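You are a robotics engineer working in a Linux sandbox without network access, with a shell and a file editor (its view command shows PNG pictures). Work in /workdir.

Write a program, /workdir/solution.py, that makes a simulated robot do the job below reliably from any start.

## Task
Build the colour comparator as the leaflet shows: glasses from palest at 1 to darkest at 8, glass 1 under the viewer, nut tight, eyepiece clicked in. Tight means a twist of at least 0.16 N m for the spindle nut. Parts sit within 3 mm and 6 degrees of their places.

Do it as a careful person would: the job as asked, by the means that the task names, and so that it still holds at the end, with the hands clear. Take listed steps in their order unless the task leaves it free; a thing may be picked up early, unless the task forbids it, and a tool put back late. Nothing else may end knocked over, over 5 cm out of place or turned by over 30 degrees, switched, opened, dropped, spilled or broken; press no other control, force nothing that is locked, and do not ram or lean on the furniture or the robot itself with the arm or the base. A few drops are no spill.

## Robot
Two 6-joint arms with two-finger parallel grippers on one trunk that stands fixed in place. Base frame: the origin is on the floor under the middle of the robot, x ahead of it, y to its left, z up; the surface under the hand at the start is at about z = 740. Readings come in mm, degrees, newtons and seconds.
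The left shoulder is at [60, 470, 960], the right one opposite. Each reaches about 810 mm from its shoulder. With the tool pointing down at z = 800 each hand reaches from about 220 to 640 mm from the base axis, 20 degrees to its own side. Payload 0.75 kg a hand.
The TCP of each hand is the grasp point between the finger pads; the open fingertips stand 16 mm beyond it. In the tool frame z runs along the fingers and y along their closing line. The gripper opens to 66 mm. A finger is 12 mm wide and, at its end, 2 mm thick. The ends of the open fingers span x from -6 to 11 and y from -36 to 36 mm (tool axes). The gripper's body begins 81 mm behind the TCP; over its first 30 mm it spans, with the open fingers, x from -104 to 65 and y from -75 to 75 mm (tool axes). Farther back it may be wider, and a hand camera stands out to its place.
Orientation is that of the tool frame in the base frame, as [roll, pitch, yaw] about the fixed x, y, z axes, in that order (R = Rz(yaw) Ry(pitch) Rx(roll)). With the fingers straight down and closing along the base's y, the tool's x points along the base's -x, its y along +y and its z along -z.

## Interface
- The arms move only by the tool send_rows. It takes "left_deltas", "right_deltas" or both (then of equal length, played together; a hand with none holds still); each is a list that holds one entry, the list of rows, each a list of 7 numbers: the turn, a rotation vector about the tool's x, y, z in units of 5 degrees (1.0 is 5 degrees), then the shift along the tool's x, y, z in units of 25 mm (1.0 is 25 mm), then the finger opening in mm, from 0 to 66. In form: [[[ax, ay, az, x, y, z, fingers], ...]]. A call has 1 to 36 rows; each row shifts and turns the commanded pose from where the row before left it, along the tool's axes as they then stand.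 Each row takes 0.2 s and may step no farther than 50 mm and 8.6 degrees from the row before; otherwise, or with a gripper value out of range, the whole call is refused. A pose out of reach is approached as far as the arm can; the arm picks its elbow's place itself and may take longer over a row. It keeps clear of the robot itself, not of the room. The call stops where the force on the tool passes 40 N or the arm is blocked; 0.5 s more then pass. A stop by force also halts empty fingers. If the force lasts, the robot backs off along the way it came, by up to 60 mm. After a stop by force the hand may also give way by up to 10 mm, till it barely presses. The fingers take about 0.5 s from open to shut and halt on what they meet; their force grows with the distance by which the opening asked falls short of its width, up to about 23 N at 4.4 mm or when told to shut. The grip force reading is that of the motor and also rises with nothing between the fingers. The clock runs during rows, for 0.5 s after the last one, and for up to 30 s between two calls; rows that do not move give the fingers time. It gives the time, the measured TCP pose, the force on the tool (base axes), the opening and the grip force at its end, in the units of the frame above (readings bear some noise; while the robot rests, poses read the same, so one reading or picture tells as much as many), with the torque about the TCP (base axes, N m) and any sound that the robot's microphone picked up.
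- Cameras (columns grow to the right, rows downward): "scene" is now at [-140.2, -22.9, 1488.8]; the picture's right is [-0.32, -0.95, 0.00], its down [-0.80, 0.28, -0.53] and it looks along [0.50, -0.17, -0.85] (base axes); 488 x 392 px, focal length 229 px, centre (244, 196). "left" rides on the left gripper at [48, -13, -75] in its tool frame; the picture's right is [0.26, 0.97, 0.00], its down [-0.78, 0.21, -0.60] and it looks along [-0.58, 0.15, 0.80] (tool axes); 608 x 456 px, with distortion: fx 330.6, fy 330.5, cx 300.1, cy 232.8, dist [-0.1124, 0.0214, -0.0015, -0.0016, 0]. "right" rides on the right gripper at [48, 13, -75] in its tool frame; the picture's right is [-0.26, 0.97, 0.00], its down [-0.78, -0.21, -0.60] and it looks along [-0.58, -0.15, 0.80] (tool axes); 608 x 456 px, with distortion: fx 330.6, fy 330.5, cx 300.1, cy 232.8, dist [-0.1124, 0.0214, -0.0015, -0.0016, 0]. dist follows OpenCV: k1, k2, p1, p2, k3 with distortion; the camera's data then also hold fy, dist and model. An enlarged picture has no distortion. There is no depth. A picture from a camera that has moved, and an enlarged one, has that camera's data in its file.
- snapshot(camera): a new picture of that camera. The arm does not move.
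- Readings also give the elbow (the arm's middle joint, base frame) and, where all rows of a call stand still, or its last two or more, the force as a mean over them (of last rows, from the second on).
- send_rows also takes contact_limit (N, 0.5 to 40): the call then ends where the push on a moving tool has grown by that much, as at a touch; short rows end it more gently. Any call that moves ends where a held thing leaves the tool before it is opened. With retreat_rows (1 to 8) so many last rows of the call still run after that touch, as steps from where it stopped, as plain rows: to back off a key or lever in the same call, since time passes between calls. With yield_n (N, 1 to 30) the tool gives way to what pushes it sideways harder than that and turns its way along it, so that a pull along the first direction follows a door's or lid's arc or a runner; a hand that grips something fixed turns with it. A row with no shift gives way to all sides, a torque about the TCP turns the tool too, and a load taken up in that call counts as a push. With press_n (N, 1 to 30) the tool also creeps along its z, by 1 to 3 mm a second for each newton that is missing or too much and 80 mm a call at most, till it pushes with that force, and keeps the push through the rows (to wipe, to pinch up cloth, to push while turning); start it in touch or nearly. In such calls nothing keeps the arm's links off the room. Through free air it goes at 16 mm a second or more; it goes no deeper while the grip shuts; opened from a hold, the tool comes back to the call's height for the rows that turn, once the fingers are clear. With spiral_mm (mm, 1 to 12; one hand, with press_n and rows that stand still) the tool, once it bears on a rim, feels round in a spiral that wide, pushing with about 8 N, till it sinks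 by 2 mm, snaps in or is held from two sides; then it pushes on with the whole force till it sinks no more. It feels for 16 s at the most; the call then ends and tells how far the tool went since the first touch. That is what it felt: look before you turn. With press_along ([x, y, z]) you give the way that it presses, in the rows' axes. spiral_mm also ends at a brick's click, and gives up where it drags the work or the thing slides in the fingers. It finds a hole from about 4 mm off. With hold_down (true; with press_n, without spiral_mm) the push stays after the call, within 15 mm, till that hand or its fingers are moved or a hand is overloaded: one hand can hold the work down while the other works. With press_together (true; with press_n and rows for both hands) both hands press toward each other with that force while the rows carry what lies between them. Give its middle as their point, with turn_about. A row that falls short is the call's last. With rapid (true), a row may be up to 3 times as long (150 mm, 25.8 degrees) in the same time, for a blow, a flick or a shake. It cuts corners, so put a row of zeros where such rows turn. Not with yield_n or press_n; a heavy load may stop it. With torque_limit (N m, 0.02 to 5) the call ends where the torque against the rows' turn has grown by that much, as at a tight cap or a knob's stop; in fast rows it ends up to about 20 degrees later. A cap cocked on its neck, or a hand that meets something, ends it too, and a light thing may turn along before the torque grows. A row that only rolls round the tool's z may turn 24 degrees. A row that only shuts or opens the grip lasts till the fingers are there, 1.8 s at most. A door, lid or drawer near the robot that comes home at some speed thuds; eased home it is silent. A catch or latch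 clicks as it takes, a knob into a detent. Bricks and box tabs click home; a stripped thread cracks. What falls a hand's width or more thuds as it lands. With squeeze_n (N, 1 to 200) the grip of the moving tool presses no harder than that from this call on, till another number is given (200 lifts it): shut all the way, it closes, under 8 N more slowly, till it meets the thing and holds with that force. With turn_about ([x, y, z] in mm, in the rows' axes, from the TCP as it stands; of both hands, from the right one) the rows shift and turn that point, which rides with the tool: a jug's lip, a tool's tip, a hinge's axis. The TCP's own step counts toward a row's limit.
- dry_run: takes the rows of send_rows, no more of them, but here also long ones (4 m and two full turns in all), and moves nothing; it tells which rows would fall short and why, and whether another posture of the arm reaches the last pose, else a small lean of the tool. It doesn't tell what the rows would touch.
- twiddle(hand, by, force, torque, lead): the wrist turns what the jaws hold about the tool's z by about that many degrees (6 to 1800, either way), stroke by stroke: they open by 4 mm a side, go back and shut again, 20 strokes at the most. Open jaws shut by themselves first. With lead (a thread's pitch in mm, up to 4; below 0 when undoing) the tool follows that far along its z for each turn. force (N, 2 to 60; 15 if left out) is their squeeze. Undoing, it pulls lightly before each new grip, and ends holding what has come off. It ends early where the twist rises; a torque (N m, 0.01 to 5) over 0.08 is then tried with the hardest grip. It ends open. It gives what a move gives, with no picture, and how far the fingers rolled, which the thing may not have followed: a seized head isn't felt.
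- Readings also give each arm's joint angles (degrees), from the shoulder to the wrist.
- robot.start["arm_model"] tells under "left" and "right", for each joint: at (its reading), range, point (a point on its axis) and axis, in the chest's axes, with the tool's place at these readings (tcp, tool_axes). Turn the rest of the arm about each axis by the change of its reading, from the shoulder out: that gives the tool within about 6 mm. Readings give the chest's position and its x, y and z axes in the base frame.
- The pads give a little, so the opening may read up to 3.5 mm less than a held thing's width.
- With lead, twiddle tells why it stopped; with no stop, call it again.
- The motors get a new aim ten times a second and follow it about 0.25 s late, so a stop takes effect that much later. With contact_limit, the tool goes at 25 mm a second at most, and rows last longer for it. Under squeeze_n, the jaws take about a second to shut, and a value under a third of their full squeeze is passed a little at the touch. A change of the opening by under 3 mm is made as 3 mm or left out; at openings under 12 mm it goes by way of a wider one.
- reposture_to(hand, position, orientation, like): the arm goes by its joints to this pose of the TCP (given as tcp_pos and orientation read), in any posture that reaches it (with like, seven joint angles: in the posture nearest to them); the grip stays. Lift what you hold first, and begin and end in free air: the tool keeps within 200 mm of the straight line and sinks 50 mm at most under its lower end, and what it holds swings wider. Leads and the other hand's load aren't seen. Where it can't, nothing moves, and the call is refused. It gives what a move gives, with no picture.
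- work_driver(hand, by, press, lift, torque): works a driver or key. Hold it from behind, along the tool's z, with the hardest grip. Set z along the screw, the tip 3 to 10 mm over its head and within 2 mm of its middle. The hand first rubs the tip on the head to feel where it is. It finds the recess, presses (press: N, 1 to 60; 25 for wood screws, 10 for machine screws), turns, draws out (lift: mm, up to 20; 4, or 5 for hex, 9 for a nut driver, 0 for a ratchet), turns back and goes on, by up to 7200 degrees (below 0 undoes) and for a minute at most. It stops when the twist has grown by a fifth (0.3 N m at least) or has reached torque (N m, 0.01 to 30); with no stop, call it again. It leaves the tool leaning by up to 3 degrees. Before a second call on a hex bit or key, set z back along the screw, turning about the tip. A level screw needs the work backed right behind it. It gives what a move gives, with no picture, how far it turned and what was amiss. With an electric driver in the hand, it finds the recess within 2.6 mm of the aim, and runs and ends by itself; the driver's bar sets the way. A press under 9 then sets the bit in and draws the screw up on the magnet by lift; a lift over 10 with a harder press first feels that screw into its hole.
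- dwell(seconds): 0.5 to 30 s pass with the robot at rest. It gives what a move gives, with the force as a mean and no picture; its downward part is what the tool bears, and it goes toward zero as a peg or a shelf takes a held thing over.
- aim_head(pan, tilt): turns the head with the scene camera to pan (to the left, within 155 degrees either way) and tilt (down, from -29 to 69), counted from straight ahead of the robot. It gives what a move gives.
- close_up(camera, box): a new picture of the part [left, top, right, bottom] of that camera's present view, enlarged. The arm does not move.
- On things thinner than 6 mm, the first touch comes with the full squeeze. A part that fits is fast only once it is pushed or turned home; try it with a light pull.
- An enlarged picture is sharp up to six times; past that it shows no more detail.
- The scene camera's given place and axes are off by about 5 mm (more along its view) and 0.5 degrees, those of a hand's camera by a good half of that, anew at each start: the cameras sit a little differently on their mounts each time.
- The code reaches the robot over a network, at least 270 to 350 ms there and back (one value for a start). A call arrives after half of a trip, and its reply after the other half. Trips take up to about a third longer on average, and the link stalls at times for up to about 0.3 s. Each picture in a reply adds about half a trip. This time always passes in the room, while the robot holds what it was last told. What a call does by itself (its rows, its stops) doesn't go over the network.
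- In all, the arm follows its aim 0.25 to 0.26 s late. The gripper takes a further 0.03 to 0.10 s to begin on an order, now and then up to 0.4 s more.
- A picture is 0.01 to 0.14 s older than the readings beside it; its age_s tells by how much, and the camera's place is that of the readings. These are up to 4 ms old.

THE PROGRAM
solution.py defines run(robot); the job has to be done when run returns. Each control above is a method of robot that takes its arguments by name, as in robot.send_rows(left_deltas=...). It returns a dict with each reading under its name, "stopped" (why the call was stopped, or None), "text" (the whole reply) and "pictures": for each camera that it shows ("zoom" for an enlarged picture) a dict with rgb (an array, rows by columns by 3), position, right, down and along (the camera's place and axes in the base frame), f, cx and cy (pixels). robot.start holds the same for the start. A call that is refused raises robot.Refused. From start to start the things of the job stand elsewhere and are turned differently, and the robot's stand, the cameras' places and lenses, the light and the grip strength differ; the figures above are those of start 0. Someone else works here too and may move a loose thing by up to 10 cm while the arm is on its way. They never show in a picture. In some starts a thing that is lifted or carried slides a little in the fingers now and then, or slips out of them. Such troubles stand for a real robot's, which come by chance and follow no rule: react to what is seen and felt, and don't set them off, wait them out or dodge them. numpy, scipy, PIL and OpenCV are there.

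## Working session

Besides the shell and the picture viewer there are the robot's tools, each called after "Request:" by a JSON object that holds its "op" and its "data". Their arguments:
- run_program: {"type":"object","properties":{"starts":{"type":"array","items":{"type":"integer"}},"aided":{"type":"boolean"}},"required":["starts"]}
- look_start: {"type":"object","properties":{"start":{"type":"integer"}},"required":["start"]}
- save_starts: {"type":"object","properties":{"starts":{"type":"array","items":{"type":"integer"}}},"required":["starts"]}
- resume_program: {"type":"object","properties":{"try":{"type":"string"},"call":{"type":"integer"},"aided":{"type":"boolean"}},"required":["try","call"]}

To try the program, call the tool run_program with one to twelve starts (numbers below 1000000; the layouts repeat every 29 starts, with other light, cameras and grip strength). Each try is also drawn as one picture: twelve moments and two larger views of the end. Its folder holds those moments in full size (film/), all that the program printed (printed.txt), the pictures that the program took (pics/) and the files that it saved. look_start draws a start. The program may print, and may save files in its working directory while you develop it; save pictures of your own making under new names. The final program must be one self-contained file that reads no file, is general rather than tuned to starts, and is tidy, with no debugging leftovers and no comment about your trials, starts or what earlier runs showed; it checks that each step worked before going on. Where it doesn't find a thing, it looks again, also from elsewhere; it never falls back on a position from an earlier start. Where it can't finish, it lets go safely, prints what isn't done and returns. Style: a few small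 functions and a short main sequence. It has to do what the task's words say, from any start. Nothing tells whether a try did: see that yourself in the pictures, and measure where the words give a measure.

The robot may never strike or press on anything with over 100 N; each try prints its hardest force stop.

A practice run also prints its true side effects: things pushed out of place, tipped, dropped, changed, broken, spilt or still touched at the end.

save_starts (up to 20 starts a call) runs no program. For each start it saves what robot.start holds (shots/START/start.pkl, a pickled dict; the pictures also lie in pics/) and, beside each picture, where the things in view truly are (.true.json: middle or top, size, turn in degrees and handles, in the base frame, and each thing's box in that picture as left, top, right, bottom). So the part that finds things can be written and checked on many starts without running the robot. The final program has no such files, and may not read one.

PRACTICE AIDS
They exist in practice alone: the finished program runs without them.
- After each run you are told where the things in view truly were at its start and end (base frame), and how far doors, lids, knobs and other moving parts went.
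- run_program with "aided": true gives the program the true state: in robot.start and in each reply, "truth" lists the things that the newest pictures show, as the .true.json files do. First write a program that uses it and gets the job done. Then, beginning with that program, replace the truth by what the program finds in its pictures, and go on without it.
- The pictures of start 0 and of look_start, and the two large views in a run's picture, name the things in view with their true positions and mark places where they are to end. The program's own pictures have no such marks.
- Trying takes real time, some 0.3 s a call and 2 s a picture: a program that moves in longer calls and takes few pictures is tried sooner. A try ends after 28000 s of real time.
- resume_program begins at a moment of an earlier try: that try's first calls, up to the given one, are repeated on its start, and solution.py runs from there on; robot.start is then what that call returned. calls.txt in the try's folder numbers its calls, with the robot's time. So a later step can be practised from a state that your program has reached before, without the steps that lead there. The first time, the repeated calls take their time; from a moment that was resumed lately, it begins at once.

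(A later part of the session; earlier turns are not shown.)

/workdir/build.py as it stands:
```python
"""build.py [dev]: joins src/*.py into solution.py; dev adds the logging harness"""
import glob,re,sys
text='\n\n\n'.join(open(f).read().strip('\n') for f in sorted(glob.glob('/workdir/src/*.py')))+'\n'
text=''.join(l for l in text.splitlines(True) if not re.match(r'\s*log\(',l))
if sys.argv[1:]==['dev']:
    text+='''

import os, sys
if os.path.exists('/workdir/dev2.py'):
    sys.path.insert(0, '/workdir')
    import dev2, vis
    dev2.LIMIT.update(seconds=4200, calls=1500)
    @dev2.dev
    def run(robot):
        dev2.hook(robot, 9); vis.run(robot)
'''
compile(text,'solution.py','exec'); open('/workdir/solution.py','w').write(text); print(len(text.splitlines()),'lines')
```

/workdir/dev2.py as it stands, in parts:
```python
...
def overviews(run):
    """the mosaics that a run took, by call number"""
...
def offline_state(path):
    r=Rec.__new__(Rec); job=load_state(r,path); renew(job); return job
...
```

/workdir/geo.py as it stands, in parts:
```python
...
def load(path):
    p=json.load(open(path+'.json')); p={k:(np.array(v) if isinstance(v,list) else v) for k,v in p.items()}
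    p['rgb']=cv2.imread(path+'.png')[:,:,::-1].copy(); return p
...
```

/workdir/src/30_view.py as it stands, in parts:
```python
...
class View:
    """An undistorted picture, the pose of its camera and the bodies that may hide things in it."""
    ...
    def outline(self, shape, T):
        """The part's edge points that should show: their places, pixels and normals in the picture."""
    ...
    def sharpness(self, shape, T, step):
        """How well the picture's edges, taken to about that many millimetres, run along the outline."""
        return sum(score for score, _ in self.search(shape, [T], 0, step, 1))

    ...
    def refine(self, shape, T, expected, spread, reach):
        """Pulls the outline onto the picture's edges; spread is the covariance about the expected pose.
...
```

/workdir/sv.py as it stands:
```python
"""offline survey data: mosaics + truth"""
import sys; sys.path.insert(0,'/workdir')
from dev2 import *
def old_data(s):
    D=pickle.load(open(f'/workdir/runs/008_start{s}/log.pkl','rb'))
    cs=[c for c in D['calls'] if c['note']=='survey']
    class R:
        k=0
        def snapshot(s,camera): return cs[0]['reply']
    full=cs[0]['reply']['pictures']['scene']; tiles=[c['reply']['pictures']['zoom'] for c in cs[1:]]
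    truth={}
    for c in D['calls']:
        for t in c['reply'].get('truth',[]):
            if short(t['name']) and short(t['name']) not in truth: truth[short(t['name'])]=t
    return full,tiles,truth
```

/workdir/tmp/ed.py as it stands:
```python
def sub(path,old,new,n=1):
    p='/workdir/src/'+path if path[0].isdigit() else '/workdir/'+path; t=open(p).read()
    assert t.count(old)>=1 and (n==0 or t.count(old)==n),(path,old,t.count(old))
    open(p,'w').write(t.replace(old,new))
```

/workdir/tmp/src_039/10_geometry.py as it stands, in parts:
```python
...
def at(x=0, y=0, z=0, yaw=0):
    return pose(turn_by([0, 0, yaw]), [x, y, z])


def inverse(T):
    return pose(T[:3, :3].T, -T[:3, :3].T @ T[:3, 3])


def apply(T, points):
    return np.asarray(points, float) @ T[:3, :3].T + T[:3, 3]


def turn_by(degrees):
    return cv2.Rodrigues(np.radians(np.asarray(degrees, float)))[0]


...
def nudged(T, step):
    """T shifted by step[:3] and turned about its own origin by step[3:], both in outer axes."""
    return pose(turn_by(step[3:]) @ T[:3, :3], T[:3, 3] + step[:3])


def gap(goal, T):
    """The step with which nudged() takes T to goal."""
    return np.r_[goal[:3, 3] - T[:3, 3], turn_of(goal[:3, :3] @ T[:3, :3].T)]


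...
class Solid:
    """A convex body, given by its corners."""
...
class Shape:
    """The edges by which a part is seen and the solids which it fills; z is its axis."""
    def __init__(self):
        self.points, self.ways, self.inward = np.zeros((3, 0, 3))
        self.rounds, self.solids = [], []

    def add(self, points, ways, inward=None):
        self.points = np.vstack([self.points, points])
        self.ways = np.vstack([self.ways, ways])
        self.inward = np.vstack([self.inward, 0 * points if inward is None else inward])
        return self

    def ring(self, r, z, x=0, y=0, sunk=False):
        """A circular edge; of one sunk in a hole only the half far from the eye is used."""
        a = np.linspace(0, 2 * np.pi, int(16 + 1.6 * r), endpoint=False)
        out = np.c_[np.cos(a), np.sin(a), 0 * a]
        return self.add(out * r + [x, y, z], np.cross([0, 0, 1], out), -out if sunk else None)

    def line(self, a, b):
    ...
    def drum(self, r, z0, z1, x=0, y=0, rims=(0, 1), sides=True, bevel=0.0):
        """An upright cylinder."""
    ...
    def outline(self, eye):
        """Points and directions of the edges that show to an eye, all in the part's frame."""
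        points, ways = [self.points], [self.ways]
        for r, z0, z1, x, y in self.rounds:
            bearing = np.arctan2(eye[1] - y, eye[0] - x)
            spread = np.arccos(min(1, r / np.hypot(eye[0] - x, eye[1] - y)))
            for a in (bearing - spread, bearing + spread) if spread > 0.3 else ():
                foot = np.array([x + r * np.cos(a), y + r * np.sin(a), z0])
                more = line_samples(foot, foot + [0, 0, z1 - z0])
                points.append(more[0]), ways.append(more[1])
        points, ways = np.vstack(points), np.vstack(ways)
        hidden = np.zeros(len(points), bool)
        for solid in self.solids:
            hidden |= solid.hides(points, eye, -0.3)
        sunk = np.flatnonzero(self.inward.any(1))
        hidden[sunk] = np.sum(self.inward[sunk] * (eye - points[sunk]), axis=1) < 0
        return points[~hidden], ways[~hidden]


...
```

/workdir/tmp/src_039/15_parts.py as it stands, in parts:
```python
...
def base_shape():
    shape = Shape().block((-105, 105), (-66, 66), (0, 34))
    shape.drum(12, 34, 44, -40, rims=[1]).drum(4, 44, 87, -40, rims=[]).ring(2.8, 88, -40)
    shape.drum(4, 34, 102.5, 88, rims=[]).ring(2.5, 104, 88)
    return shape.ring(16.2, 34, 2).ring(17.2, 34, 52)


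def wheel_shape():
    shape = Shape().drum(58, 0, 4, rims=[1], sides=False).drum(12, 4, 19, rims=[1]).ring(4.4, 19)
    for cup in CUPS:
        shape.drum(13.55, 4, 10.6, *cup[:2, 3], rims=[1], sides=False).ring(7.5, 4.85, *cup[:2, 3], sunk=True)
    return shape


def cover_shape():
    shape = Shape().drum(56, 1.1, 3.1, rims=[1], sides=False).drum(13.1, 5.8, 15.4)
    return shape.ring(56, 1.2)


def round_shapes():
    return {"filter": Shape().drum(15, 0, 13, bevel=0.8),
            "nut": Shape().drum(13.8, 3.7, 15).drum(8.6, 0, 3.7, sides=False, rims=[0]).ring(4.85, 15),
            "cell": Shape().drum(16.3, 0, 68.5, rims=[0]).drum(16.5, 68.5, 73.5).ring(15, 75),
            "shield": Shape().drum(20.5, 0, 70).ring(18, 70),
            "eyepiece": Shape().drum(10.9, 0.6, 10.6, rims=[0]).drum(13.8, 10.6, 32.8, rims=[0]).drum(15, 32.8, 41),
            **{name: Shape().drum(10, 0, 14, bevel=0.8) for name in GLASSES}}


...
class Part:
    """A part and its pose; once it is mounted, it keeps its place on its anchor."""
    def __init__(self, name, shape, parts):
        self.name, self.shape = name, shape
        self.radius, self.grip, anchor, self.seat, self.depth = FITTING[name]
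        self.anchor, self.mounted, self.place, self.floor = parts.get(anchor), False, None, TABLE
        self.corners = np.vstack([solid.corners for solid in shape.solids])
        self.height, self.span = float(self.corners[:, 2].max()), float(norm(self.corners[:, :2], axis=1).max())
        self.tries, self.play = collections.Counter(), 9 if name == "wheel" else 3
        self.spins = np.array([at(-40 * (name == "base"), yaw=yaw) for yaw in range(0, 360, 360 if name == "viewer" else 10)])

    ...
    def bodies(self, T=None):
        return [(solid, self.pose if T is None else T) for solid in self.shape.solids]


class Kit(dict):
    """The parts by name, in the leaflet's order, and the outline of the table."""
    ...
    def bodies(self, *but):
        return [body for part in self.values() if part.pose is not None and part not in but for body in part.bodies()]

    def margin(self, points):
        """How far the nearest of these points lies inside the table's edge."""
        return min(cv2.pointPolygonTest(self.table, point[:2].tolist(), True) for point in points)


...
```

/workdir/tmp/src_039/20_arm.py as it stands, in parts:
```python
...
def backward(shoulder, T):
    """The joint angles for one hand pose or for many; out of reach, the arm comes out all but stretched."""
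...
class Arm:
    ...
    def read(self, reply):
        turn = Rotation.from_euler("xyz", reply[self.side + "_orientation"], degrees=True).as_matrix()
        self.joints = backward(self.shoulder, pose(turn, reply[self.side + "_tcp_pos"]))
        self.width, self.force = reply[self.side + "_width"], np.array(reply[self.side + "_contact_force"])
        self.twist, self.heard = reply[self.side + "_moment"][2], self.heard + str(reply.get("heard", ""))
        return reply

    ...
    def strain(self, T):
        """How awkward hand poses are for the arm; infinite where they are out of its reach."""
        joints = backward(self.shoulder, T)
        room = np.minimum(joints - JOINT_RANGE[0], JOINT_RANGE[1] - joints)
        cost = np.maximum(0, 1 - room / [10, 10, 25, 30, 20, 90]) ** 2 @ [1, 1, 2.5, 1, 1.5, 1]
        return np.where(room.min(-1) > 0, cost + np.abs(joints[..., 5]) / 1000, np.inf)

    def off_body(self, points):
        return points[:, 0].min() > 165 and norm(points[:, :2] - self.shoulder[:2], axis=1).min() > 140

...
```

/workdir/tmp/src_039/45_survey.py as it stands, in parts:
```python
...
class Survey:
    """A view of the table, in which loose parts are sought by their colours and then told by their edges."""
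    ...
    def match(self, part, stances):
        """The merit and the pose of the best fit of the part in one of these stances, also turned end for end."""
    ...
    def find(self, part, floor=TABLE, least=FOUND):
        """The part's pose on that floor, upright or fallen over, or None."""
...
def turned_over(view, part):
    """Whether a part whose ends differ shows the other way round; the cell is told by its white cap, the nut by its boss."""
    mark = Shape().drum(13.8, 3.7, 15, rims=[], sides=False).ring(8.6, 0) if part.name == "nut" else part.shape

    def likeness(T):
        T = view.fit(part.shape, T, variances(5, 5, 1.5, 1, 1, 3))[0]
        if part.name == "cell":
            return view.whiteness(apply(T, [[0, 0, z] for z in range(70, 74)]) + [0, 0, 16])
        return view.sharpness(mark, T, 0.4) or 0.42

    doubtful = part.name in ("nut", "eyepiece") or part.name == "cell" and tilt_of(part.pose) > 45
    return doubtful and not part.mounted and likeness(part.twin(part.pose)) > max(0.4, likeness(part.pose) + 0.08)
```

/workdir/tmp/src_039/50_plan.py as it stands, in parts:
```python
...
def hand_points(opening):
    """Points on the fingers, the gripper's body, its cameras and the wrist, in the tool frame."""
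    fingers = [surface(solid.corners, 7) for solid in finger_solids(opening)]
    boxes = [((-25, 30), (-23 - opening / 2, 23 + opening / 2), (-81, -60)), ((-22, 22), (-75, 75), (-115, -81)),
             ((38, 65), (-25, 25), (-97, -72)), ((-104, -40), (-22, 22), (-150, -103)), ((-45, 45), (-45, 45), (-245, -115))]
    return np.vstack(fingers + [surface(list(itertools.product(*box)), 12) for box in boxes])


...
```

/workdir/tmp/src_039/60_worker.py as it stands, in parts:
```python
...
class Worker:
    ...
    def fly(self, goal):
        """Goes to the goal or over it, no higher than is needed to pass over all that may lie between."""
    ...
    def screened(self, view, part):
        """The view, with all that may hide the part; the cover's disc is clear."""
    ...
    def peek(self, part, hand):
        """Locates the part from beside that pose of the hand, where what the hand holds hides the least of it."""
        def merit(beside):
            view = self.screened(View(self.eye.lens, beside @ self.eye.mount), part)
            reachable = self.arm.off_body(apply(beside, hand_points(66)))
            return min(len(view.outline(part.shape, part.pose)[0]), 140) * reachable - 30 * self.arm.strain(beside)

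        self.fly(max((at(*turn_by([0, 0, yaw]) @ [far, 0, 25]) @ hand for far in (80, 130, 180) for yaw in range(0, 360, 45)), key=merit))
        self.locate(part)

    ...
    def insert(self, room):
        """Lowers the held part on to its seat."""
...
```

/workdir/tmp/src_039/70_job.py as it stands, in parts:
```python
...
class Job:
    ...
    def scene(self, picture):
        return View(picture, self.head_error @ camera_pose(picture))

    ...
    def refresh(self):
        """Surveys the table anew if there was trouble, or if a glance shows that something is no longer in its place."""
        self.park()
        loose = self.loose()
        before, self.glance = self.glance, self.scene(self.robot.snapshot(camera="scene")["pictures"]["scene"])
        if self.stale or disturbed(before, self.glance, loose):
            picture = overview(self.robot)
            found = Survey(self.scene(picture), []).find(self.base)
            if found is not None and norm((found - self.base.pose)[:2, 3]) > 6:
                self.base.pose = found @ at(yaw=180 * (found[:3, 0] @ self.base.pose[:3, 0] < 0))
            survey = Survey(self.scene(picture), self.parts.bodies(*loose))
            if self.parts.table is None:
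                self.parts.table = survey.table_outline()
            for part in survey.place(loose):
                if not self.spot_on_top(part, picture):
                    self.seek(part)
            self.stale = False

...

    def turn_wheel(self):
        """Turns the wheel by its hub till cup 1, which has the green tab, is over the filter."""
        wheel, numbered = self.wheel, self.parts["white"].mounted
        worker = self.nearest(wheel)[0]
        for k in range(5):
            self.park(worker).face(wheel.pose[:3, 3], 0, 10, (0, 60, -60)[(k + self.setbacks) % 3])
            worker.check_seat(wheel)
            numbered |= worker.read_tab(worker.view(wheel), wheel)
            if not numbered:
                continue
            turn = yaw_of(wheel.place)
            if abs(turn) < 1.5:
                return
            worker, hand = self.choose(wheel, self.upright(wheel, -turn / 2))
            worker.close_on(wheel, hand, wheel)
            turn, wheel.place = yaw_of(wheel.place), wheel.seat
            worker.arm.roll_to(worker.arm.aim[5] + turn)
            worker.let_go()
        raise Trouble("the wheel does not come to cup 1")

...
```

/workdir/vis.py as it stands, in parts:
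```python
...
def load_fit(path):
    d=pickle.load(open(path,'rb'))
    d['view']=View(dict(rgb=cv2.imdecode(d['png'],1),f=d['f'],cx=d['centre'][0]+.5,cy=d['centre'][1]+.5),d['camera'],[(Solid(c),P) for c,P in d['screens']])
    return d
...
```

View /workdir/tmp/m.png

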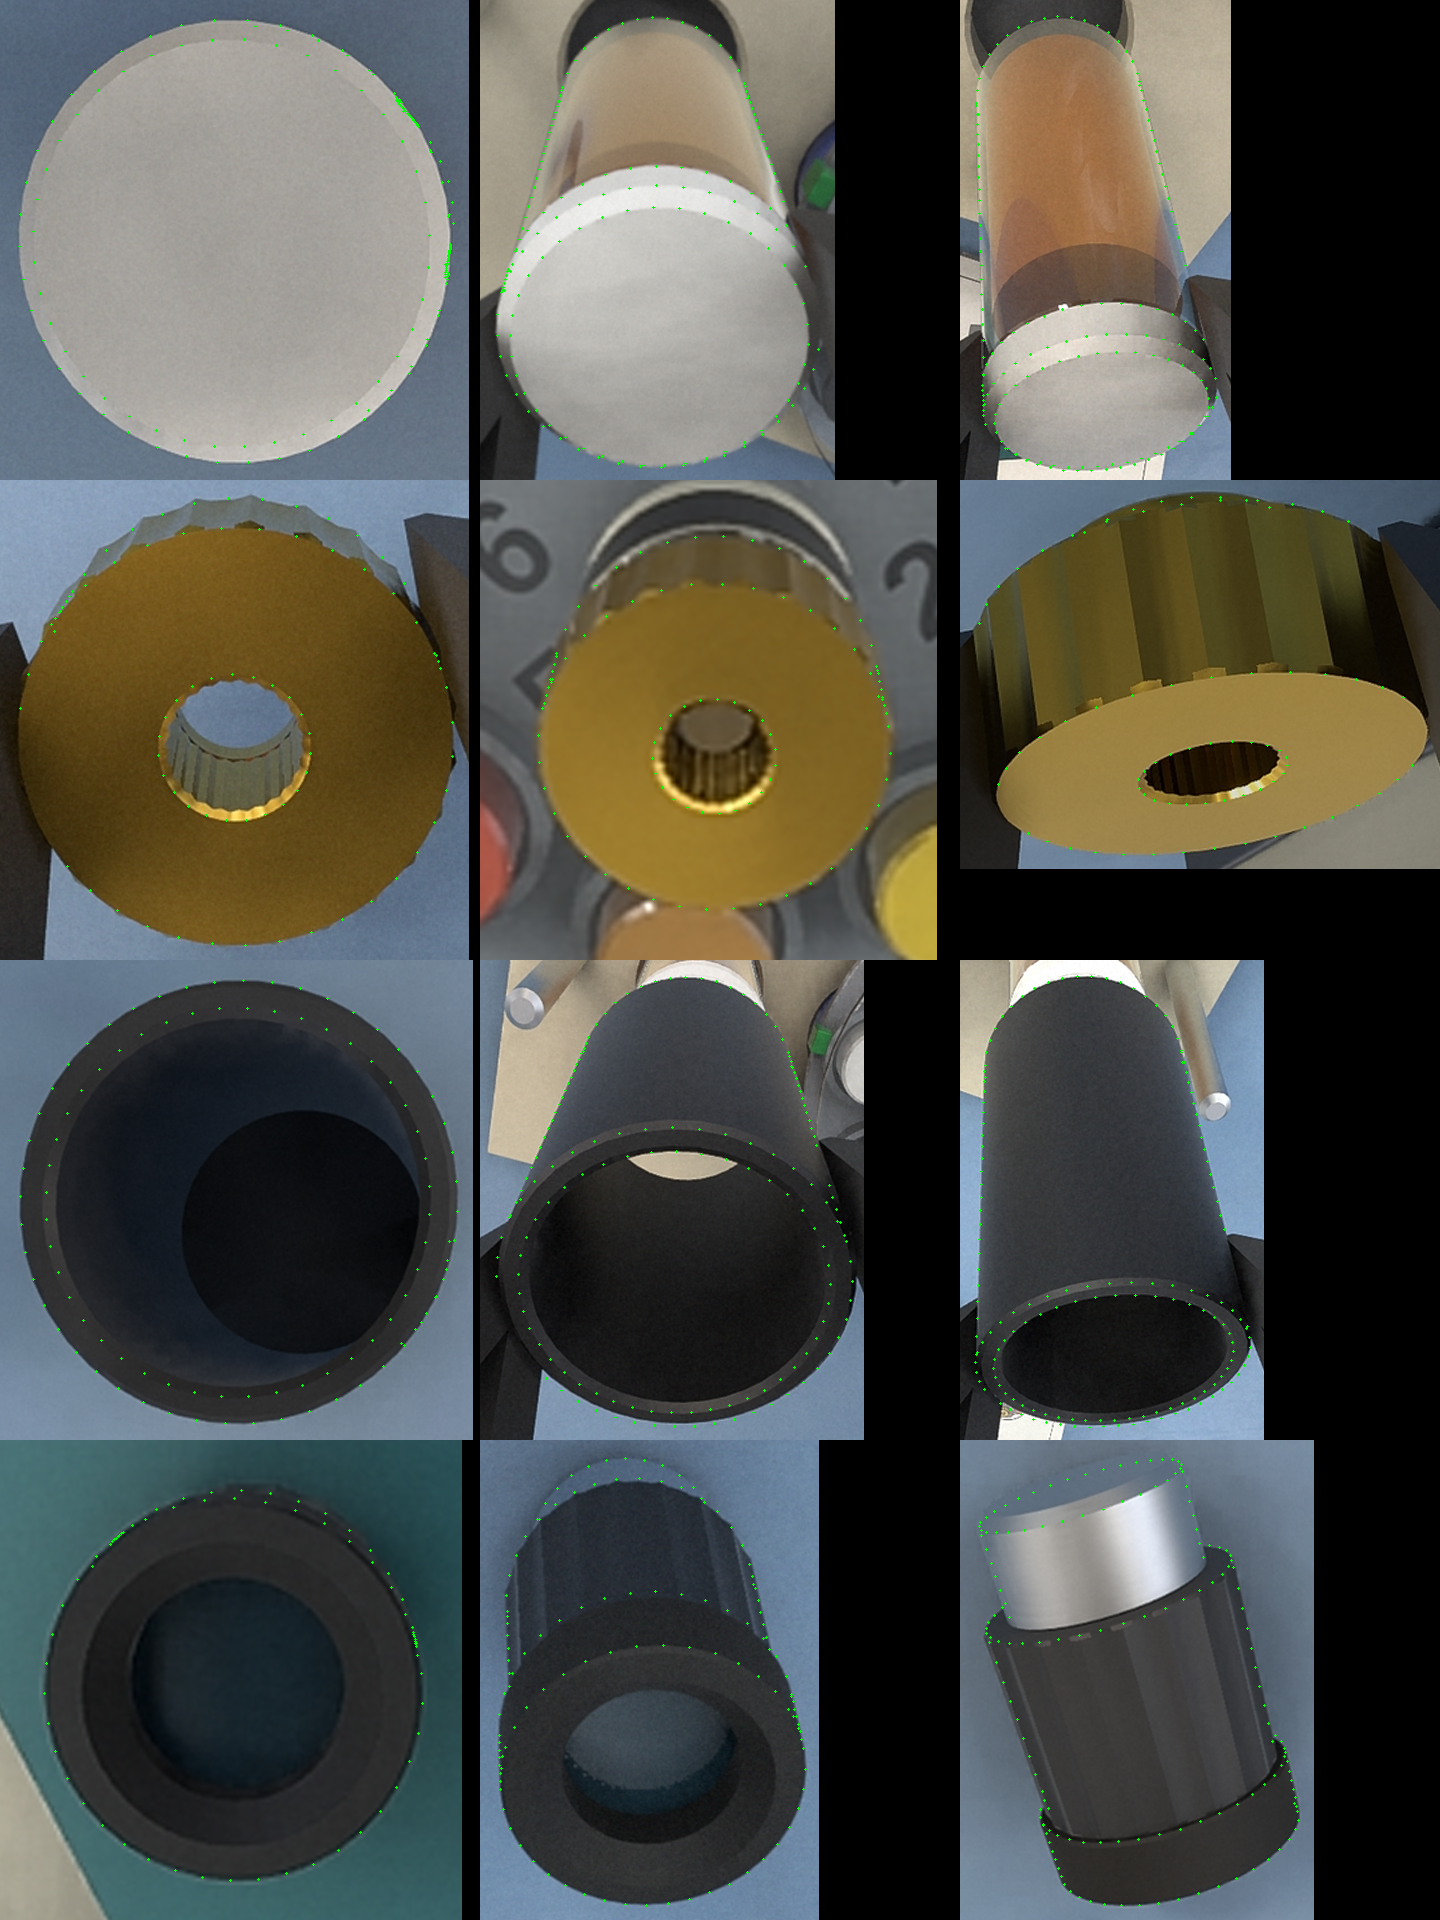

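```bash
cd /workdir && cat > tmp/e.py <<'EOF'
exec(open('/workdir/tmp/ed.py').read())
sub('10_geometry.py','''        self.points, self.ways, self.inward = np.zeros((3, 0, 3))
        self.rounds, self.solids = [], []

    def add(self, points, ways, inward=None):
        self.points = np.vstack([self.points, points])
        self.ways = np.vstack([self.ways, ways])
        self.inward = np.vstack([self.inward, 0 * points if inward is None else inward])
        return self

    def ring(self, r, z, x=0, y=0, sunk=False):
        """A circular edge; of one sunk in a hole only the half far from the eye is used."""
        a = np.linspace(0, 2 * np.pi, int(16 + 1.6 * r), endpoint=False)
        out = np.c_[np.cos(a), np.sin(a), 0 * a]
        return self.add(out * r + [x, y, z], np.cross([0, 0, 1], out), -out if sunk else None)
''','''        self.points, self.ways = np.zeros((2, 0, 3))
        self.rounds, self.solids, self.holes = [], [], []

    def add(self, points, ways):
        self.points, self.ways = np.vstack([self.points, points]), np.vstack([self.ways, ways])
        return self

    def ring(self, r, z, x=0, y=0, mouth=None):
        """A circular edge; one that is sunk in a hole shows only through the mouth of that radius and height."""
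        a = np.linspace(0, 2 * np.pi, int(16 + 1.6 * r), endpoint=False)
        out = np.c_[np.cos(a), np.sin(a), 0 * a]
        if mouth:
            self.holes.append((len(self.points) + np.arange(len(a)), *mouth, x, y))
        return self.add(out * r + [x, y, z], np.cross([0, 0, 1], out))
''')
sub('10_geometry.py','''        sunk = np.flatnonzero(self.inward.any(1))
        hidden[sunk] = np.sum(self.inward[sunk] * (eye - points[sunk]), axis=1) < 0
''','''        for sunk, r, z, x, y in self.holes:
            passes = points[sunk] + (eye - points[sunk]) * (z - points[sunk, 2:]) / (eye[2] - points[sunk, 2:])
            hidden[sunk] = (norm(passes[:, :2] - [x, y], axis=1) > r) | (eye[2] < z)
''')
sub('15_parts.py','''.ring(7.5, 4.85, *cup[:2, 3], sunk=True)''','''.ring(7.5, 4.85, *cup[:2, 3], mouth=(9.5, 9.4))''')
EOF
python - < tmp/e.py; cat > tmp/a.py <<'EOF'
import sys; sys.path.insert(0,'/workdir')
from dev2 import *
import vis
by=pickle.load(open('tmp/by.pkl','rb'))
def test(name,shapes):
    D=[load_fit(x[0]) for x in by[name] if x[2]>0.5 and x[1][3]<6 and x[1][:3]!=[5,5,1.5]]
    for label,sh in shapes.items():
        R=[]
        for d in D:
            v=d['view']; sd=np.sqrt(np.diag(d['spread'])); kind=0 if sd[0]>4 and sd[3]<1.3 else 1 if abs(sd[2]-3)<1e-6 else 2
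            T,s,I=v.refine(sh,d['T'],d['expected'],d['spread'],1.5)
            R.append((kind,min(s,1.4*v.sharpness(sh,T,0.8)),gap(T,d['expected'])[2],norm(gap(T,d['expected'])[3:5])))
        R=np.array(R); print(name,label,' | '.join('%s n%d s %.2f z %.1f+-%.1f t %.1f'%(k,m.sum(),R[m,1].mean(),R[m,2].mean(),R[m,2].std(),R[m,3].mean()) for i,k in enumerate(['loc','seat','held']) if (m:=R[:,0]==i).any()),flush=True)
S={'old':Shape().drum(20.5, 0, 70).ring(18, 70)}
for ro,ri in((20.5,17),(20.5,16.8),(20.3,17),(20.5,17.2)):
    S[f'{ro} {ri}']=Shape().drum(ro,0.8,69.2).ring(ri,69).ring(ri,1,mouth=(ri-0.4,69))
S['18top']=Shape().drum(20.5,0.8,69.2).ring(18,70).ring(17,1,mouth=(16.6,69))
S['both']=Shape().drum(20.5,0.8,69.2).ring(18,70).ring(17,69).ring(17,1,mouth=(16.6,69))
S['bevel']=Shape().drum(20.5,0,70,bevel=0.8).ring(17,69).ring(17,1,mouth=(16.6,69))
test('shield',S)
S={f'{r} {b} {z}':Shape().drum(r, z, 15).drum(8.6, 0, z, sides=False, rims=[0]).ring(b, 15) for r,b,z in((13.8,4.85,3.7),(13.6,4.85,3.7),(13.5,4.75,3.7),(13.5,4.75,3.2),(13.5,4.75,4))}
test('nut',S)
EOF
timeout 570 python - < tmp/a.py
```

```text
shield old loc n33 s 0.75 z -1.1+-0.9 t 0.2 | seat n21 s 0.75 z -1.3+-0.5 t 0.4 | held n48 s 0.67 z -0.3+-0.7 t 0.4
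shield 20.5 17 loc n33 s 0.95 z -0.3+-0.9 t 0.2 | seat n21 s 0.86 z -0.8+-0.8 t 0.4 | held n48 s 0.91 z 0.2+-0.7 t 0.2
shield 20.5 16.8 loc n33 s 0.72 z -0.2+-0.9 t 0.2 | seat n21 s 0.79 z -0.7+-0.8 t 0.4 | held n48 s 0.75 z 0.4+-0.7 t 0.2
shield 20.3 17 loc n33 s 0.91 z 0.5+-0.9 t 0.2 | seat n21 s 0.88 z -0.1+-0.8 t 0.3 | held n48 s 0.85 z 0.7+-0.6 t 0.2
shield 20.5 17.2 loc n33 s 0.85 z -0.6+-0.9 t 0.3 | seat n21 s 0.87 z -1.1+-0.8 t 0.4 | held n48 s 0.85 z -0.0+-0.7 t 0.3
shield 18top loc n33 s 0.92 z -0.2+-0.9 t 0.2 | seat n21 s 0.86 z -0.8+-0.8 t 0.4 | held n48 s 0.85 z 0.2+-0.7 t 0.3
shield both loc n33 s 0.93 z -0.2+-0.9 t 0.2 | seat n21 s 0.84 z -0.7+-0.8 t 0.4 | held n48 s 0.89 z 0.3+-0.7 t 0.2
shield bevel loc n33 s 0.87 z -0.2+-0.9 t 0.2 | seat n21 s 0.82 z -0.5+-0.6 t 0.3 | held n48 s 0.87 z 0.3+-0.7 t 0.2
nut 13.8 4.85 3.7 loc n31 s 0.83 z -1.5+-1.1 t 0.3 | seat n42 s 0.82 z -1.0+-0.3 t 0.7 | held n30 s 0.93 z -0.3+-0.5 t 0.2
nut 13.6 4.85 3.7 loc n31 s 0.84 z -0.1+-1.0 t 0.3 | seat n42 s 0.81 z 0.3+-0.3 t 0.6 | held n30 s 0.92 z 0.6+-0.5 t 0.3
nut 13.5 4.75 3.7 loc n31 s 0.84 z 0.7+-1.0 t 0.2 | seat n42 s 0.82 z 1.0+-0.3 t 0.6 | held n30 s 0.92 z 1.1+-0.6 t 0.4
nut 13.5 4.75 3.2 loc n31 s 0.83 z 0.5+-0.9 t 0.3 | seat n42 s 0.82 z 0.9+-0.4 t 0.8 | held n30 s 0.87 z 0.9+-0.5 t 0.6
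nut 13.5 4.75 4 loc n31 s 0.83 z 0.8+-1.0 t 0.3 | seat n42 s 0.82 z 1.1+-0.3 t 0.5 | held n30 s 0.92 z 1.2+-0.6 t 0.2
```

```bash
cd /workdir && cat > tmp/e.py <<'EOF'
exec(open('/workdir/tmp/ed.py').read())
sub('15_parts.py','''Shape().drum(20.5, 0, 70).ring(18, 70)''','''Shape().drum(20.45, 0.6, 69.2).ring(17, 69).ring(17, 1, mouth=(16.6, 69))''')
sub('15_parts.py','''Shape().drum(13.8, 3.7, 15).drum(8.6''','''Shape().drum(13.65, 3.7, 15).drum(8.6''')
sub('15_parts.py','''np.vstack([solid.corners for solid in shape.solids])''','''np.vstack([np.zeros(3), *(solid.corners for solid in shape.solids)])''')
sub('45_survey.py','''Shape().drum(13.8, 3.7, 15, rims=[], sides=False)''','''Shape().drum(13.65, 3.7, 15, rims=[], sides=False)''')
EOF
python - < tmp/e.py; cat > tmp/a.py <<'EOF'
import sys; sys.path.insert(0,'/workdir')
from dev2 import *
import vis
by=collections.defaultdict(list)
for f in sorted(glob.glob('runs/039_start*/fit*.pkl')):
    d=pickle.load(open(f,'rb')); by[d['name']].append((f,np.sqrt(np.diag(d['spread'])).round(1).tolist(),d['share']))
def test(name,shapes,step=1):
    D=[load_fit(x[0]) for x in by[name][::step] if x[2]>0.5 and x[1][3]<6 and x[1][:3]!=[5,5,1.5]]
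    for label,sh in shapes.items():
        R=[]
        for d in D:
            v=d['view']; sd=np.sqrt(np.diag(d['spread'])); kind=0 if sd[0]>4 and sd[3]<1.3 else 1 if abs(sd[2]-3)<1e-6 else 2
            T,s,I=v.refine(sh,d['T'],d['expected'],d['spread'],1.5)
            R.append((kind,min(s,1.4*v.sharpness(sh,T,0.8)),gap(T,d['expected'])[2],norm(gap(T,d['T'])[:2]),d['share']))
        R=np.array(R); print(name,label,' | '.join('%s n%d s %.2f (was %.2f) z %.1f+-%.1f d %.2f'%(k,m.sum(),R[m,1].mean(),R[m,4].mean(),R[m,2].mean(),R[m,2].std(),R[m,3].mean()) for i,k in enumerate(['loc','seat','held']) if (m:=R[:,0]==i).any()),flush=True)
K=Kit()
test('wheel',{'new':K['wheel'].shape},2)
test('shield',{'new':K['shield'].shape})
test('nut',{'new':K['nut'].shape})
E=lambda r0=10.9,r1=13.8,r2=15,z1=10.6,z2=32.8,z3=41,z0=0.6:Shape().drum(r0,z0,z1,rims=[0]).drum(r1,z1,z2,rims=[0]).drum(r2,z2,z3)
test('eyepiece',{'old':E(),'12':E().ring(12,41),'12.5':E().ring(12.5,41),'11.5':E().ring(11.5,41),'r1 13.6':E(r1=13.6),'r2 14.8':E(r2=14.8),'r0 10.7':E(r0=10.7),'z0 0':E(z0=0),'z2 33.5':E(z2=33.5),'z1 10':E(z1=10),'z3 40.5':E(z3=40.5)})
EOF
timeout 570 python - < tmp/a.py
```

```text
wheel new loc n126 s 0.92 (was 0.92) z -0.1+-0.6 d 0.01 | seat n29 s 0.94 (was 0.94) z 0.1+-0.3 d 0.01 | held n7 s 0.90 (was 0.88) z 0.1+-0.2 d 0.00
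shield new loc n19 s 0.95 (was 0.75) z -0.1+-1.1 d 0.31 | seat n12 s 0.88 (was 0.77) z -0.6+-0.7 d 0.28 | held n30 s 0.89 (was 0.67) z 0.3+-0.7 d 0.40
nut new loc n15 s 0.87 (was 0.87) z -0.7+-1.1 d 0.51 | seat n24 s 0.82 (was 0.84) z -0.1+-0.3 d 0.42 | held n16 s 0.92 (was 0.93) z 0.2+-0.5 d 0.44
eyepiece old loc n26 s 0.75 (was 0.76) z -0.7+-1.5 d 0.02 | seat n24 s 0.86 (was 0.87) z -0.1+-0.6 d 0.07 | held n35 s 0.74 (was 0.75) z -0.3+-1.3 d 0.05
eyepiece 12 loc n26 s 0.73 (was 0.76) z -0.7+-1.5 d 0.22 | seat n24 s 0.78 (was 0.87) z 0.1+-0.6 d 0.39 | held n35 s 0.69 (was 0.75) z -0.0+-1.3 d 0.13
eyepiece 12.5 loc n26 s 0.67 (was 0.76) z -0.8+-1.4 d 0.18 | seat n24 s 0.69 (was 0.87) z -0.2+-0.6 d 0.29 | held n35 s 0.65 (was 0.75) z -0.4+-1.3 d 0.12
eyepiece 11.5 loc n26 s 0.67 (was 0.76) z -0.7+-1.5 d 0.11 | seat n24 s 0.66 (was 0.87) z -0.0+-0.6 d 0.28 | held n35 s 0.63 (was 0.75) z -0.2+-1.4 d 0.08
eyepiece r1 13.6 loc n26 s 0.73 (was 0.76) z -0.7+-1.5 d 0.21 | seat n24 s 0.84 (was 0.87) z -0.1+-0.6 d 0.34 | held n35 s 0.72 (was 0.75) z -0.2+-1.3 d 0.28
eyepiece r2 14.8 loc n26 s 0.74 (was 0.76) z -0.1+-1.9 d 0.43 | seat n24 s 0.81 (was 0.87) z 1.0+-0.5 d 0.39 | held n35 s 0.71 (was 0.75) z 0.1+-1.3 d 0.15
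eyepiece r0 10.7 loc n26 s 0.74 (was 0.76) z -0.6+-1.4 d 0.12 | seat n24 s 0.86 (was 0.87) z -0.1+-0.6 d 0.07 | held n35 s 0.70 (was 0.75) z -0.2+-1.3 d 0.24
eyepiece z0 0 loc n26 s 0.74 (was 0.76) z -0.8+-1.4 d 0.14 | seat n24 s 0.86 (was 0.87) z -0.1+-0.6 d 0.07 | held n35 s 0.71 (was 0.75) z -0.4+-1.3 d 0.22
eyepiece z2 33.5 loc n26 s 0.76 (was 0.76) z -0.9+-1.5 d 0.20 | seat n24 s 0.88 (was 0.87) z -0.0+-0.6 d 0.44 | held n35 s 0.75 (was 0.75) z -0.2+-1.3 d 0.17
eyepiece z1 10 loc n26 s 0.71 (was 0.76) z -0.7+-1.4 d 0.10 | seat n24 s 0.86 (was 0.87) z -0.1+-0.6 d 0.11 | held n35 s 0.68 (was 0.75) z -0.3+-1.3 d 0.18
eyepiece z3 40.5 loc n26 s 0.78 (was 0.76) z -0.2+-1.3 d 0.31 | seat n24 s 0.86 (was 0.87) z 0.4+-0.6 d 0.49 | held n35 s 0.73 (was 0.75) z 0.3+-1.3 d 0.41
```

```bash
cd /workdir && cat > tmp/a.py <<'EOF'
import re,glob,collections,numpy as np
S=collections.defaultdict(list)
for f in glob.glob('runs/03[89]_start*/out.txt'):
    for l in open(f):
        m=re.match(r'  seat (\w+) \[(.*?)\] tilt (\S+)',l)
        if m: S[m[1]].append([*map(float,m[2].split()),float(m[3])])
for n,a in S.items():
    a=np.array(a); print(n,len(a),'z %.2f +- %.2f [%.1f %.1f]'%(np.median(a[:,2]),a[:,2].std(),a[:,2].min(),a[:,2].max()),'xy max %.1f'%np.hypot(a[:,0],a[:,1]).max(),'tilt max',a[:,3].max())
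EOF
python - < tmp/a.py; grep -h cinch runs/03[89]_start*/out.txt; grep -h "HEARD" runs/039_start*/out.txt | sed 's/\[[0-9]*\]//' | sort | uniq -c; grep -h "  press " runs/039_start*/out.txt | grep snap | cut -c1-90
```

```text
filter 30 z 0.31 +- 1.98 [-1.0 5.6] xy max 2.1 tilt max 2.5
wheel 115 z 0.06 +- 0.27 [-1.1 0.6] xy max 3.0 tilt max 0.9
white 22 z 0.26 +- 0.15 [0.1 0.6] xy max 0.9 tilt max 0.6
cream 23 z 0.29 +- 0.87 [-0.0 4.3] xy max 2.2 tilt max 1.2
yellow 23 z 0.15 +- 0.59 [-0.5 2.9] xy max 1.2 tilt max 4.7
gold 23 z -0.04 +- 0.71 [-0.6 3.2] xy max 0.8 tilt max 2.0
orange 27 z 0.06 +- 2.10 [-0.4 8.7] xy max 2.1 tilt max 2.8
red 26 z 0.09 +- 2.61 [-0.8 9.6] xy max 2.0 tilt max 4.3
brown 25 z -0.17 +- 2.16 [-0.7 8.8] xy max 1.7 tilt max 3.0
black 25 z -0.29 +- 2.14 [-1.0 7.6] xy max 1.8 tilt max 2.6
cover 21 z -1.22 +- 0.20 [-1.7 -0.8] xy max 1.0 tilt max 1.5
nut 42 z -1.11 +- 0.30 [-1.4 -0.2] xy max 1.2 tilt max 1.7
cell 21 z -0.06 +- 0.27 [-0.8 0.3] xy max 1.1 tilt max 0.8
shield 21 z -1.33 +- 0.54 [-2.3 -0.1] xy max 1.3 tilt max 0.9
viewer 49 z -0.67 +- 0.41 [-1.8 0.0] xy max 4.0 tilt max 1.4
eyepiece 42 z -0.35 +- 0.64 [-1.3 1.3] xy max 1.3 tilt max 2.5
  cinch [0.28]
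  cinch [0.15 0.25 0.26 0.3  0.34]
  cinch [0.18 0.26 0.33 0.31]
  cinch [0.27]
  cinch [0.36]
  cinch [0.27]
  cinch [0.18 0.3  0.3 ]
  cinch [0.22 0.22 0.24 0.32 0.32]
  cinch [0.26 0.28 0.36]
  cinch [0.   0.25 0.32 0.28]
  cinch [0.   0.2  0.37 0.32]
  cinch [0.   0.19 0.25 0.28 0.32]
  cinch [0.   0.21 0.26 0.29 0.31]
  cinch [0.   0.3  0.31]
  cinch [0.   0.22 0.28 0.3 ]
  cinch [0.   0.22 0.22 0.31 0.25 0.34 0.39]
  cinch [0.   0.19 0.34 0.35]
  cinch [0.   0.22 0.29 0.27]
  cinch [0.   0.24 0.27 0.28]
  cinch [0.   0.28 0.31]
  cinch [0.   0.21 0.21 0.26 0.24 0.32 0.27]
     12     HEARD snap
  press 15 [-1.4 -1.7 19.6] [-0.14 -0.06 -0.48] snap
  press 15 [ 1.5 -0.2 21.8] [ 0.84 -0.73 -0.06] snap
  press 15 [ 5.5  6.  25. ] [0.57 0.89 0.48] snap
  press 15 [-2.9 -2.7 24.6] [ 0.79  1.42 -0.07] snap
  press 15 [-2.7 -1.  20.3] [0.64 1.13 0.32] snap
  press 15 [-3.7  1.8 19.3] [-0.04  0.16 -0.42] snap
  press 15 [-0.6  0.4 20.6] [-0.18  0.88  0.16] snap
  press 15 [11.   6.5 26.3] [ 0.5  -0.89 -0.53] snap
  press 15 [ 6.6  4.6 22.5] [ 0.58 -0.46 -1.  ] snap
  press 15 [ 3.6  3.  22.7] [0.08 0.52 0.08] snap
  press 15 [-9.1 10.3 18.7] [ 1.68 -1.96 -0.37] snap
  press 15 [ 6.3  5.8 24.4] [0.92 0.38 0.62] snap
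```

```bash
cd /workdir && cat > tmp/e.py <<'EOF'
exec(open('/workdir/tmp/ed.py').read())
sub('15_parts.py','''    shape = Shape().drum(56, 1.1, 3.1, rims=[1], sides=False).drum(13.1, 5.8, 15.4)
    return shape.ring(56, 1.2)
''','''    return Shape().drum(56, 0, 2, rims=[1], sides=False).drum(13.1, 4.7, 14.3).ring(56, 0.1)
''')
sub('15_parts.py','''    def margin(self, points):''','''    def laden_base(self):
        """The base as it shows under all that is mounted on it."""
        shape, back = base_shape(), inverse(self["base"].pose)
        shape.solids += [Solid(apply(back @ T, solid.corners)) for part in self.values() if part.mounted for solid, T in part.bodies()]
        return Part("base", shape, {})

    def margin(self, points):''')
sub('70_job.py','''Survey(self.scene(picture), []).find(self.base)
            if found is not None and norm((found - self.base.pose)[:2, 3]) > 6:''','''Survey(self.scene(picture), []).find(self.parts.laden_base())
            if found is not None and norm((found - self.base.pose)[:2, 3]) > 6:''')
EOF
python - < tmp/e.py; cat > tmp/a.py <<'EOF'
import sys; sys.path.insert(0,'/workdir')
from dev2 import *
import vis,re,os
vis.log=lambda *a: None
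for run in sorted(glob.glob('runs/03[89]_start*'))[int(os.environ['P'])::2]:
    cps=[(int(m[2]),m[1]) for l in open(run+'/out.txt') if (m:=re.match(r'CHECKPOINT (\S+) call (\d+)',l))]
    for n,f in overviews(run[5:]).items():
        last=[c for c in cps if c[0]<n]
        if len(last)<4 or last[-1][1]=='turn_wheel': continue
        job=offline_state(f'{run}/state_{last[-1][1]}.pkl'); pic=f(); t=time.process_time()
        lines=[]; vis.log=lambda *a: lines.append(a)
        T=Survey(job.scene(pic),[]).find(job.parts.laden_base())
        print(run[5:],n,last[-1][1],lines[-1][-1],None if T is None else gap(T,job.base.pose)[[0,1,5]].round(1),'%.1fs'%(time.process_time()-t),flush=True)
EOF
(P=0 timeout 550 python - < tmp/a.py > tmp/o0.txt 2>&1) & (P=1 timeout 550 python - < tmp/a.py > tmp/o1.txt 2>&1); wait; cat tmp/o0.txt tmp/o1.txt | cut -c1-170 | head -60
```

```text
038_start16 776 mount_viewer 0.53 [30.7  3.4  0.4] 4.0s
038_start18 380 mount_red 0.36 None 3.9s
039_start32 446 mount_red 0.37 None 6.3s
039_start41 273 mount_gold 0.36 None 3.2s
039_start41 627 mount_cell 0.33 None 3.5s
038_start19 218 mount_white 0.61 [-9.6  0.5 -0.3] 2.8s
038_start27 554 mount_cover 0.3 None 3.4s
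038_start27 613 mount_nut 0.33 None 3.5s
039_start22 902 tighten 0.46 None 3.8s
039_start22 987 mount_cell 0.45 None 3.9s
039_start28 484 mount_nut 0.52 [31.9  3.8 -0.2] 6.9s
039_start30 653 mount_shield 0.41 None 4.4s
```

```bash
cd /workdir && cat > tmp/e.py <<'EOF'
exec(open('/workdir/tmp/ed.py').read())
sub('15_parts.py','''    def laden_base(self):
        """The base as it shows under all that is mounted on it."""
        shape, back = base_shape(), inverse(self["base"].pose)
        shape.solids += [Solid(apply(back @ T, solid.corners)) for part in self.values() if part.mounted for solid, T in part.bodies()]
        return Part("base", shape, {})

''','')
sub('70_job.py','''found = Survey(self.scene(picture), []).find(self.parts.laden_base())''','''found = None if self.wheel.mounted else Survey(self.scene(picture), []).find(self.base)''')
EOF
python - < tmp/e.py; cat > tmp/a.py <<'EOF'
import sys; sys.path.insert(0,'/workdir')
from dev2 import *
import vis
job=offline_state('runs/039_start30/state_mount_shield.pkl')
d=load_fit('runs/039_start30/fit113.pkl'); dv=load_fit('runs/039_start30/fit111.pkl')
w=job.workers[0]; part=job.base
hand=d['camera']@inverse(w.eye.mount); w.held=job.parts['viewer']; w.hold=inverse(hand)@dv['T']; w.arm.width=51
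print(backward(w.arm.shoulder,hand))
for far in (80,130,180,230):
    row=[]
    for yaw in range(0,360,45):
        beside=at(*turn_by([0,0,yaw])@[far,0,25])@hand
        view = w.screened(View(w.eye.lens, beside @ w.eye.mount), part)
        row.append('%3d %d %4.1f'%(len(view.outline(part.shape, part.pose)[0]),w.arm.off_body(apply(beside, hand_points(66))),w.arm.strain(beside)))
    print(far,' | '.join(row))
for spin in(-90,-45,45,90,180):
  print('spin',spin)
  for far in (80,130,180):
    row=[]
    for yaw in range(0,360,45):
        beside=at(*turn_by([0,0,yaw])@[far,0,25])@nudged(hand,np.r_[0,0,0,0,0,spin])
        view = w.screened(View(w.eye.lens, beside @ w.eye.mount), part)
        row.append('%3d %d %4.1f'%(len(view.outline(part.shape, part.pose)[0]),w.arm.off_body(apply(beside, hand_points(66))),w.arm.strain(beside)))
    print(far,' | '.join(row))
EOF
python - < tmp/a.py; grep -h -A12 "route viewer.*None\|route wheel.*None" runs/03[89]_start*/out.txt | grep "fit.*base" | awk '{print $6}' | sort -n | tr '\n' ' '
```

```text
[ 53.52  57.79  28.81   3.21  82.72 161.5 ]
80  86 1  inf |  46 1  inf |  49 1  inf | 139 1  inf |  26 1  inf |  12 1  1.1 |  22 1  1.0 |  52 1  inf
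130 149 1  inf |  80 1  inf |  25 1  inf | 172 1  inf |  33 1  inf |  21 1  1.1 |  23 1  0.9 |  22 1  inf
180 254 1  inf | 130 1  inf |  98 1  inf |  88 1  inf |  48 0  inf |  34 1  1.1 |  25 1  0.8 |  34 1  inf
230 130 1  inf | 173 1  inf |  95 1  inf |  32 1  inf |  43 0  inf |   5 1  inf |  50 1  0.6 |  92 1  inf
spin -90
80  85 1  inf |  77 1  inf |   0 1  inf |  37 1  inf |  72 1  2.0 |  85 1  0.2 |  96 1  0.3 |  74 1  inf
130  36 1  inf | 100 1  inf | 138 1  inf |  41 1  inf |  62 0  0.3 |  39 1  0.2 |  83 1  0.3 |  20 1  inf
180  81 1  inf |  75 1  inf |  71 1  inf |   0 0  inf |  28 0  0.1 |  42 0  0.1 |  99 1  0.3 |  71 1  inf
spin -45
80   0 1  inf |   3 1  inf |  63 1  inf |  11 1  inf |  11 1  0.8 |  50 1  0.8 | 106 1  0.9 |  99 1  inf
130  28 1  inf |   7 1  inf |  89 1  inf |  42 1  inf |  68 0  0.6 |  30 1  0.7 |  31 1  1.0 | 130 1  3.5
180  48 1  inf |  51 1  inf |  61 1  inf |  87 1  inf |  60 0  0.5 |   0 1  0.7 |   9 1  1.1 | 108 1  inf
spin 45
80  26 1  inf |  55 1  inf |   3 1  inf |  23 1  inf | 106 1  0.7 |  26 1  0.3 |  38 1  0.2 |  13 1  inf
130  33 1  inf | 143 1  inf |  11 1  inf |  34 1  inf | 111 1  0.4 |  17 1  0.3 |  16 1  0.2 |  29 1  inf
180  93 1  inf | 147 1  inf |  39 1  inf |  33 1  inf |  66 1  0.5 |  12 1  0.3 |   4 1  0.2 |  45 1  inf
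spin 90
80  31 1  inf |  45 1  inf |  35 1  inf |  67 1  inf |  75 1  inf |  58 1  0.3 |  27 1  1.7 |  42 1  inf
130  64 1  inf |  71 1  inf |  83 1  inf |  25 1  inf |   4 1  0.6 |  80 1  0.1 |  35 1  0.1 |  14 1  inf
180  28 1  inf | 106 1  inf | 118 1  inf |  84 1  inf |  12 1  0.1 |  75 1  0.1 |  34 1  0.1 |   0 1  inf
spin 180
80  42 1  inf |  58 1  inf |   0 1  inf |  33 1  inf |  47 1  inf |  27 1  inf |  25 1  inf |  14 1  inf
130 133 1  inf |  28 1  inf |  23 1  inf | 108 1  inf |  21 1  inf |  78 1  0.0 |  89 1  0.3 |  72 1  inf
180  65 1  inf |   0 1  inf |  16 1  inf |  91 1  inf |  77 1  2.3 | 122 1  0.0 | 104 1  0.0 |  47 1  inf
19 20 20 22 23 23 23 23 23 23 24 24 24 25 25 26 27 29 29 29 30 30 31 34 34 35 38 38 39 40 41 42 42 45 54 60 63 71 87 89 92 94 94 98 101 102 104 105 106 106 113 113 115 119 122 124 125 129 129 130 131 132 133 135 137 139 146 149 151 153 160 160 162 167 169 169 170 170 178 179 183 191 193 206 210 220 227 230 300 
```

```bash
cd /workdir && cat > tmp/e.py <<'EOF'
exec(open('/workdir/tmp/ed.py').read())
sub('60_worker.py','''        self.fly(max((at(*turn_by([0, 0, yaw]) @ [far, 0, 25]) @ hand for far in (80, 130, 180) for yaw in range(0, 360, 45)), key=merit))
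''','''        steps = [np.r_[turn_by([0, 0, yaw]) @ [far, 0, 25], 0, 0, spin]
                 for spin in (0, 50, -50) for far in (80, 130, 180) for yaw in range(0, 360, 45)]
        self.fly(max((nudged(hand, step) for step in steps), key=merit))
''')
EOF
python - < tmp/e.py; (timeout 200 python mock.py 3 2>&1 | tail -2) & timeout 200 python mock.py 8 2>&1 | tail -2; wait; cat svtest.py | head -30
```

```text
The colour comparator is built.
3 calls 674 clock 1219 cpu 18
The colour comparator is built.
8 calls 822 clock 1474 cpu 29
from sv import *
import vis,time
lines=[]
vis.log=lambda *a: lines.append(a)
def check(s,m,truth,show=()):
    P=make_parts(); t0=time.time(); lines.clear()
    v=View(m,camera_pose(m)); B=Survey(v,[]).find(P['base']); seen,sh,_=v.fit(P['base'].shape,B,variances(10,10,10,.4,.4,1)); v=View(m,true_pose(truth['base'],P['base'])@inverse(seen)@v.camera); print(lines[-1][2],round(sh,2),seen[2,3].round(),end=' '); t0=time.time(); lines.clear(); miss=Survey(v,[]).place(P.values()); t1=time.time()-t0
    P={n:p for n,p in P.items() if p.pose is not None and n in truth}
    E={n:gap(p.pose,true_pose(truth[n],p)) for n,p in P.items()}
    mid={n:apply(p.pose,[0,0,p.height/2])-truth[n]['centre'] for n,p in P.items()}
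    b=mid['base']; err={n:norm((e-b)[:2]) for n,e in mid.items()}
    ax={n:np.degrees(np.arccos(np.clip(p.pose[:3,2]@true_pose(truth[n],p)[:3,2],-1,1))) for n,p in P.items()}
    bad=[n for n in P if err[n]>9 or ax[n]>12 or (n in('base','viewer') and abs(E[n][5])>6)]+[p.name for p in miss]
    print(s,'%.1fs'%t1,'bad',bad,'worst %.1f'%max(err.values()),'axis %.1f'%max(ax.values()),'low',sorted((float(l[2]),l[1]) for l in lines if 'find' in l[0])[:3])
    for l in lines:
        if l[1] in bad[:2] or l[1] in show: print(*l, truth[l[1]]['centre'] if 'find' in l[0] else '')
if __name__=='__main__':
    for s in range(12): check(s,*pickle.load(open(f'tmp/mos{s}.pkl','rb')))
```

```bash
cd /workdir && timeout 570 python svtest.py 2>&1 | cut -c1-200 | head -40
```

```text
740 0.75 746.0 0 5.7s bad [] worst 3.1 axis 1.4 low [(740.0, 'base'), (740.0, 'black'), (740.0, 'brown')]
740 0.8 744.0 1 5.2s bad [] worst 1.0 axis 1.2 low [(740.0, 'base'), (740.0, 'black'), (740.0, 'brown')]
740 0.88 727.0 2 5.6s bad [] worst 5.8 axis 3.1 low [(740.0, 'base'), (740.0, 'black'), (740.0, 'brown')]
740 0.74 743.0 3 5.8s bad [] worst 3.0 axis 1.2 low [(740.0, 'base'), (740.0, 'black'), (740.0, 'brown')]
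740 0.82 740.0 4 6.0s bad [] worst 3.0 axis 0.2 low [(740.0, 'base'), (740.0, 'black'), (740.0, 'brown')]
740 0.81 748.0 5 6.1s bad [] worst 2.1 axis 1.4 low [(740.0, 'base'), (740.0, 'black'), (740.0, 'brown')]
740 0.79 741.0 6 5.4s bad [] worst 1.8 axis 1.0 low [(740.0, 'base'), (740.0, 'black'), (740.0, 'brown')]
740 0.82 738.0 7 5.8s bad [] worst 5.7 axis 0.9 low [(740.0, 'base'), (740.0, 'black'), (740.0, 'brown')]
740 0.88 737.0 8 4.6s bad [] worst 2.8 axis 1.3 low [(740.0, 'base'), (740.0, 'black'), (740.0, 'brown')]
740 0.81 746.0 9 5.0s bad [] worst 2.9 axis 1.1 low [(740.0, 'base'), (740.0, 'black'), (740.0, 'brown')]
740 0.8 743.0 10 4.8s bad [] worst 2.6 axis 1.1 low [(740.0, 'base'), (740.0, 'black'), (740.0, 'brown')]
740 0.79 732.0 11 5.4s bad [] worst 4.9 axis 1.4 low [(740.0, 'base'), (740.0, 'black'), (740.0, 'brown')]
```

```bash
cd /workdir && python build.py dev && rm -rf tmp/src_040 && cp -r src tmp/src_040 && df -h /workdir | tail -1
```

```text
1676 lines
/dev/vda        252G   11G   71G  13% /
```

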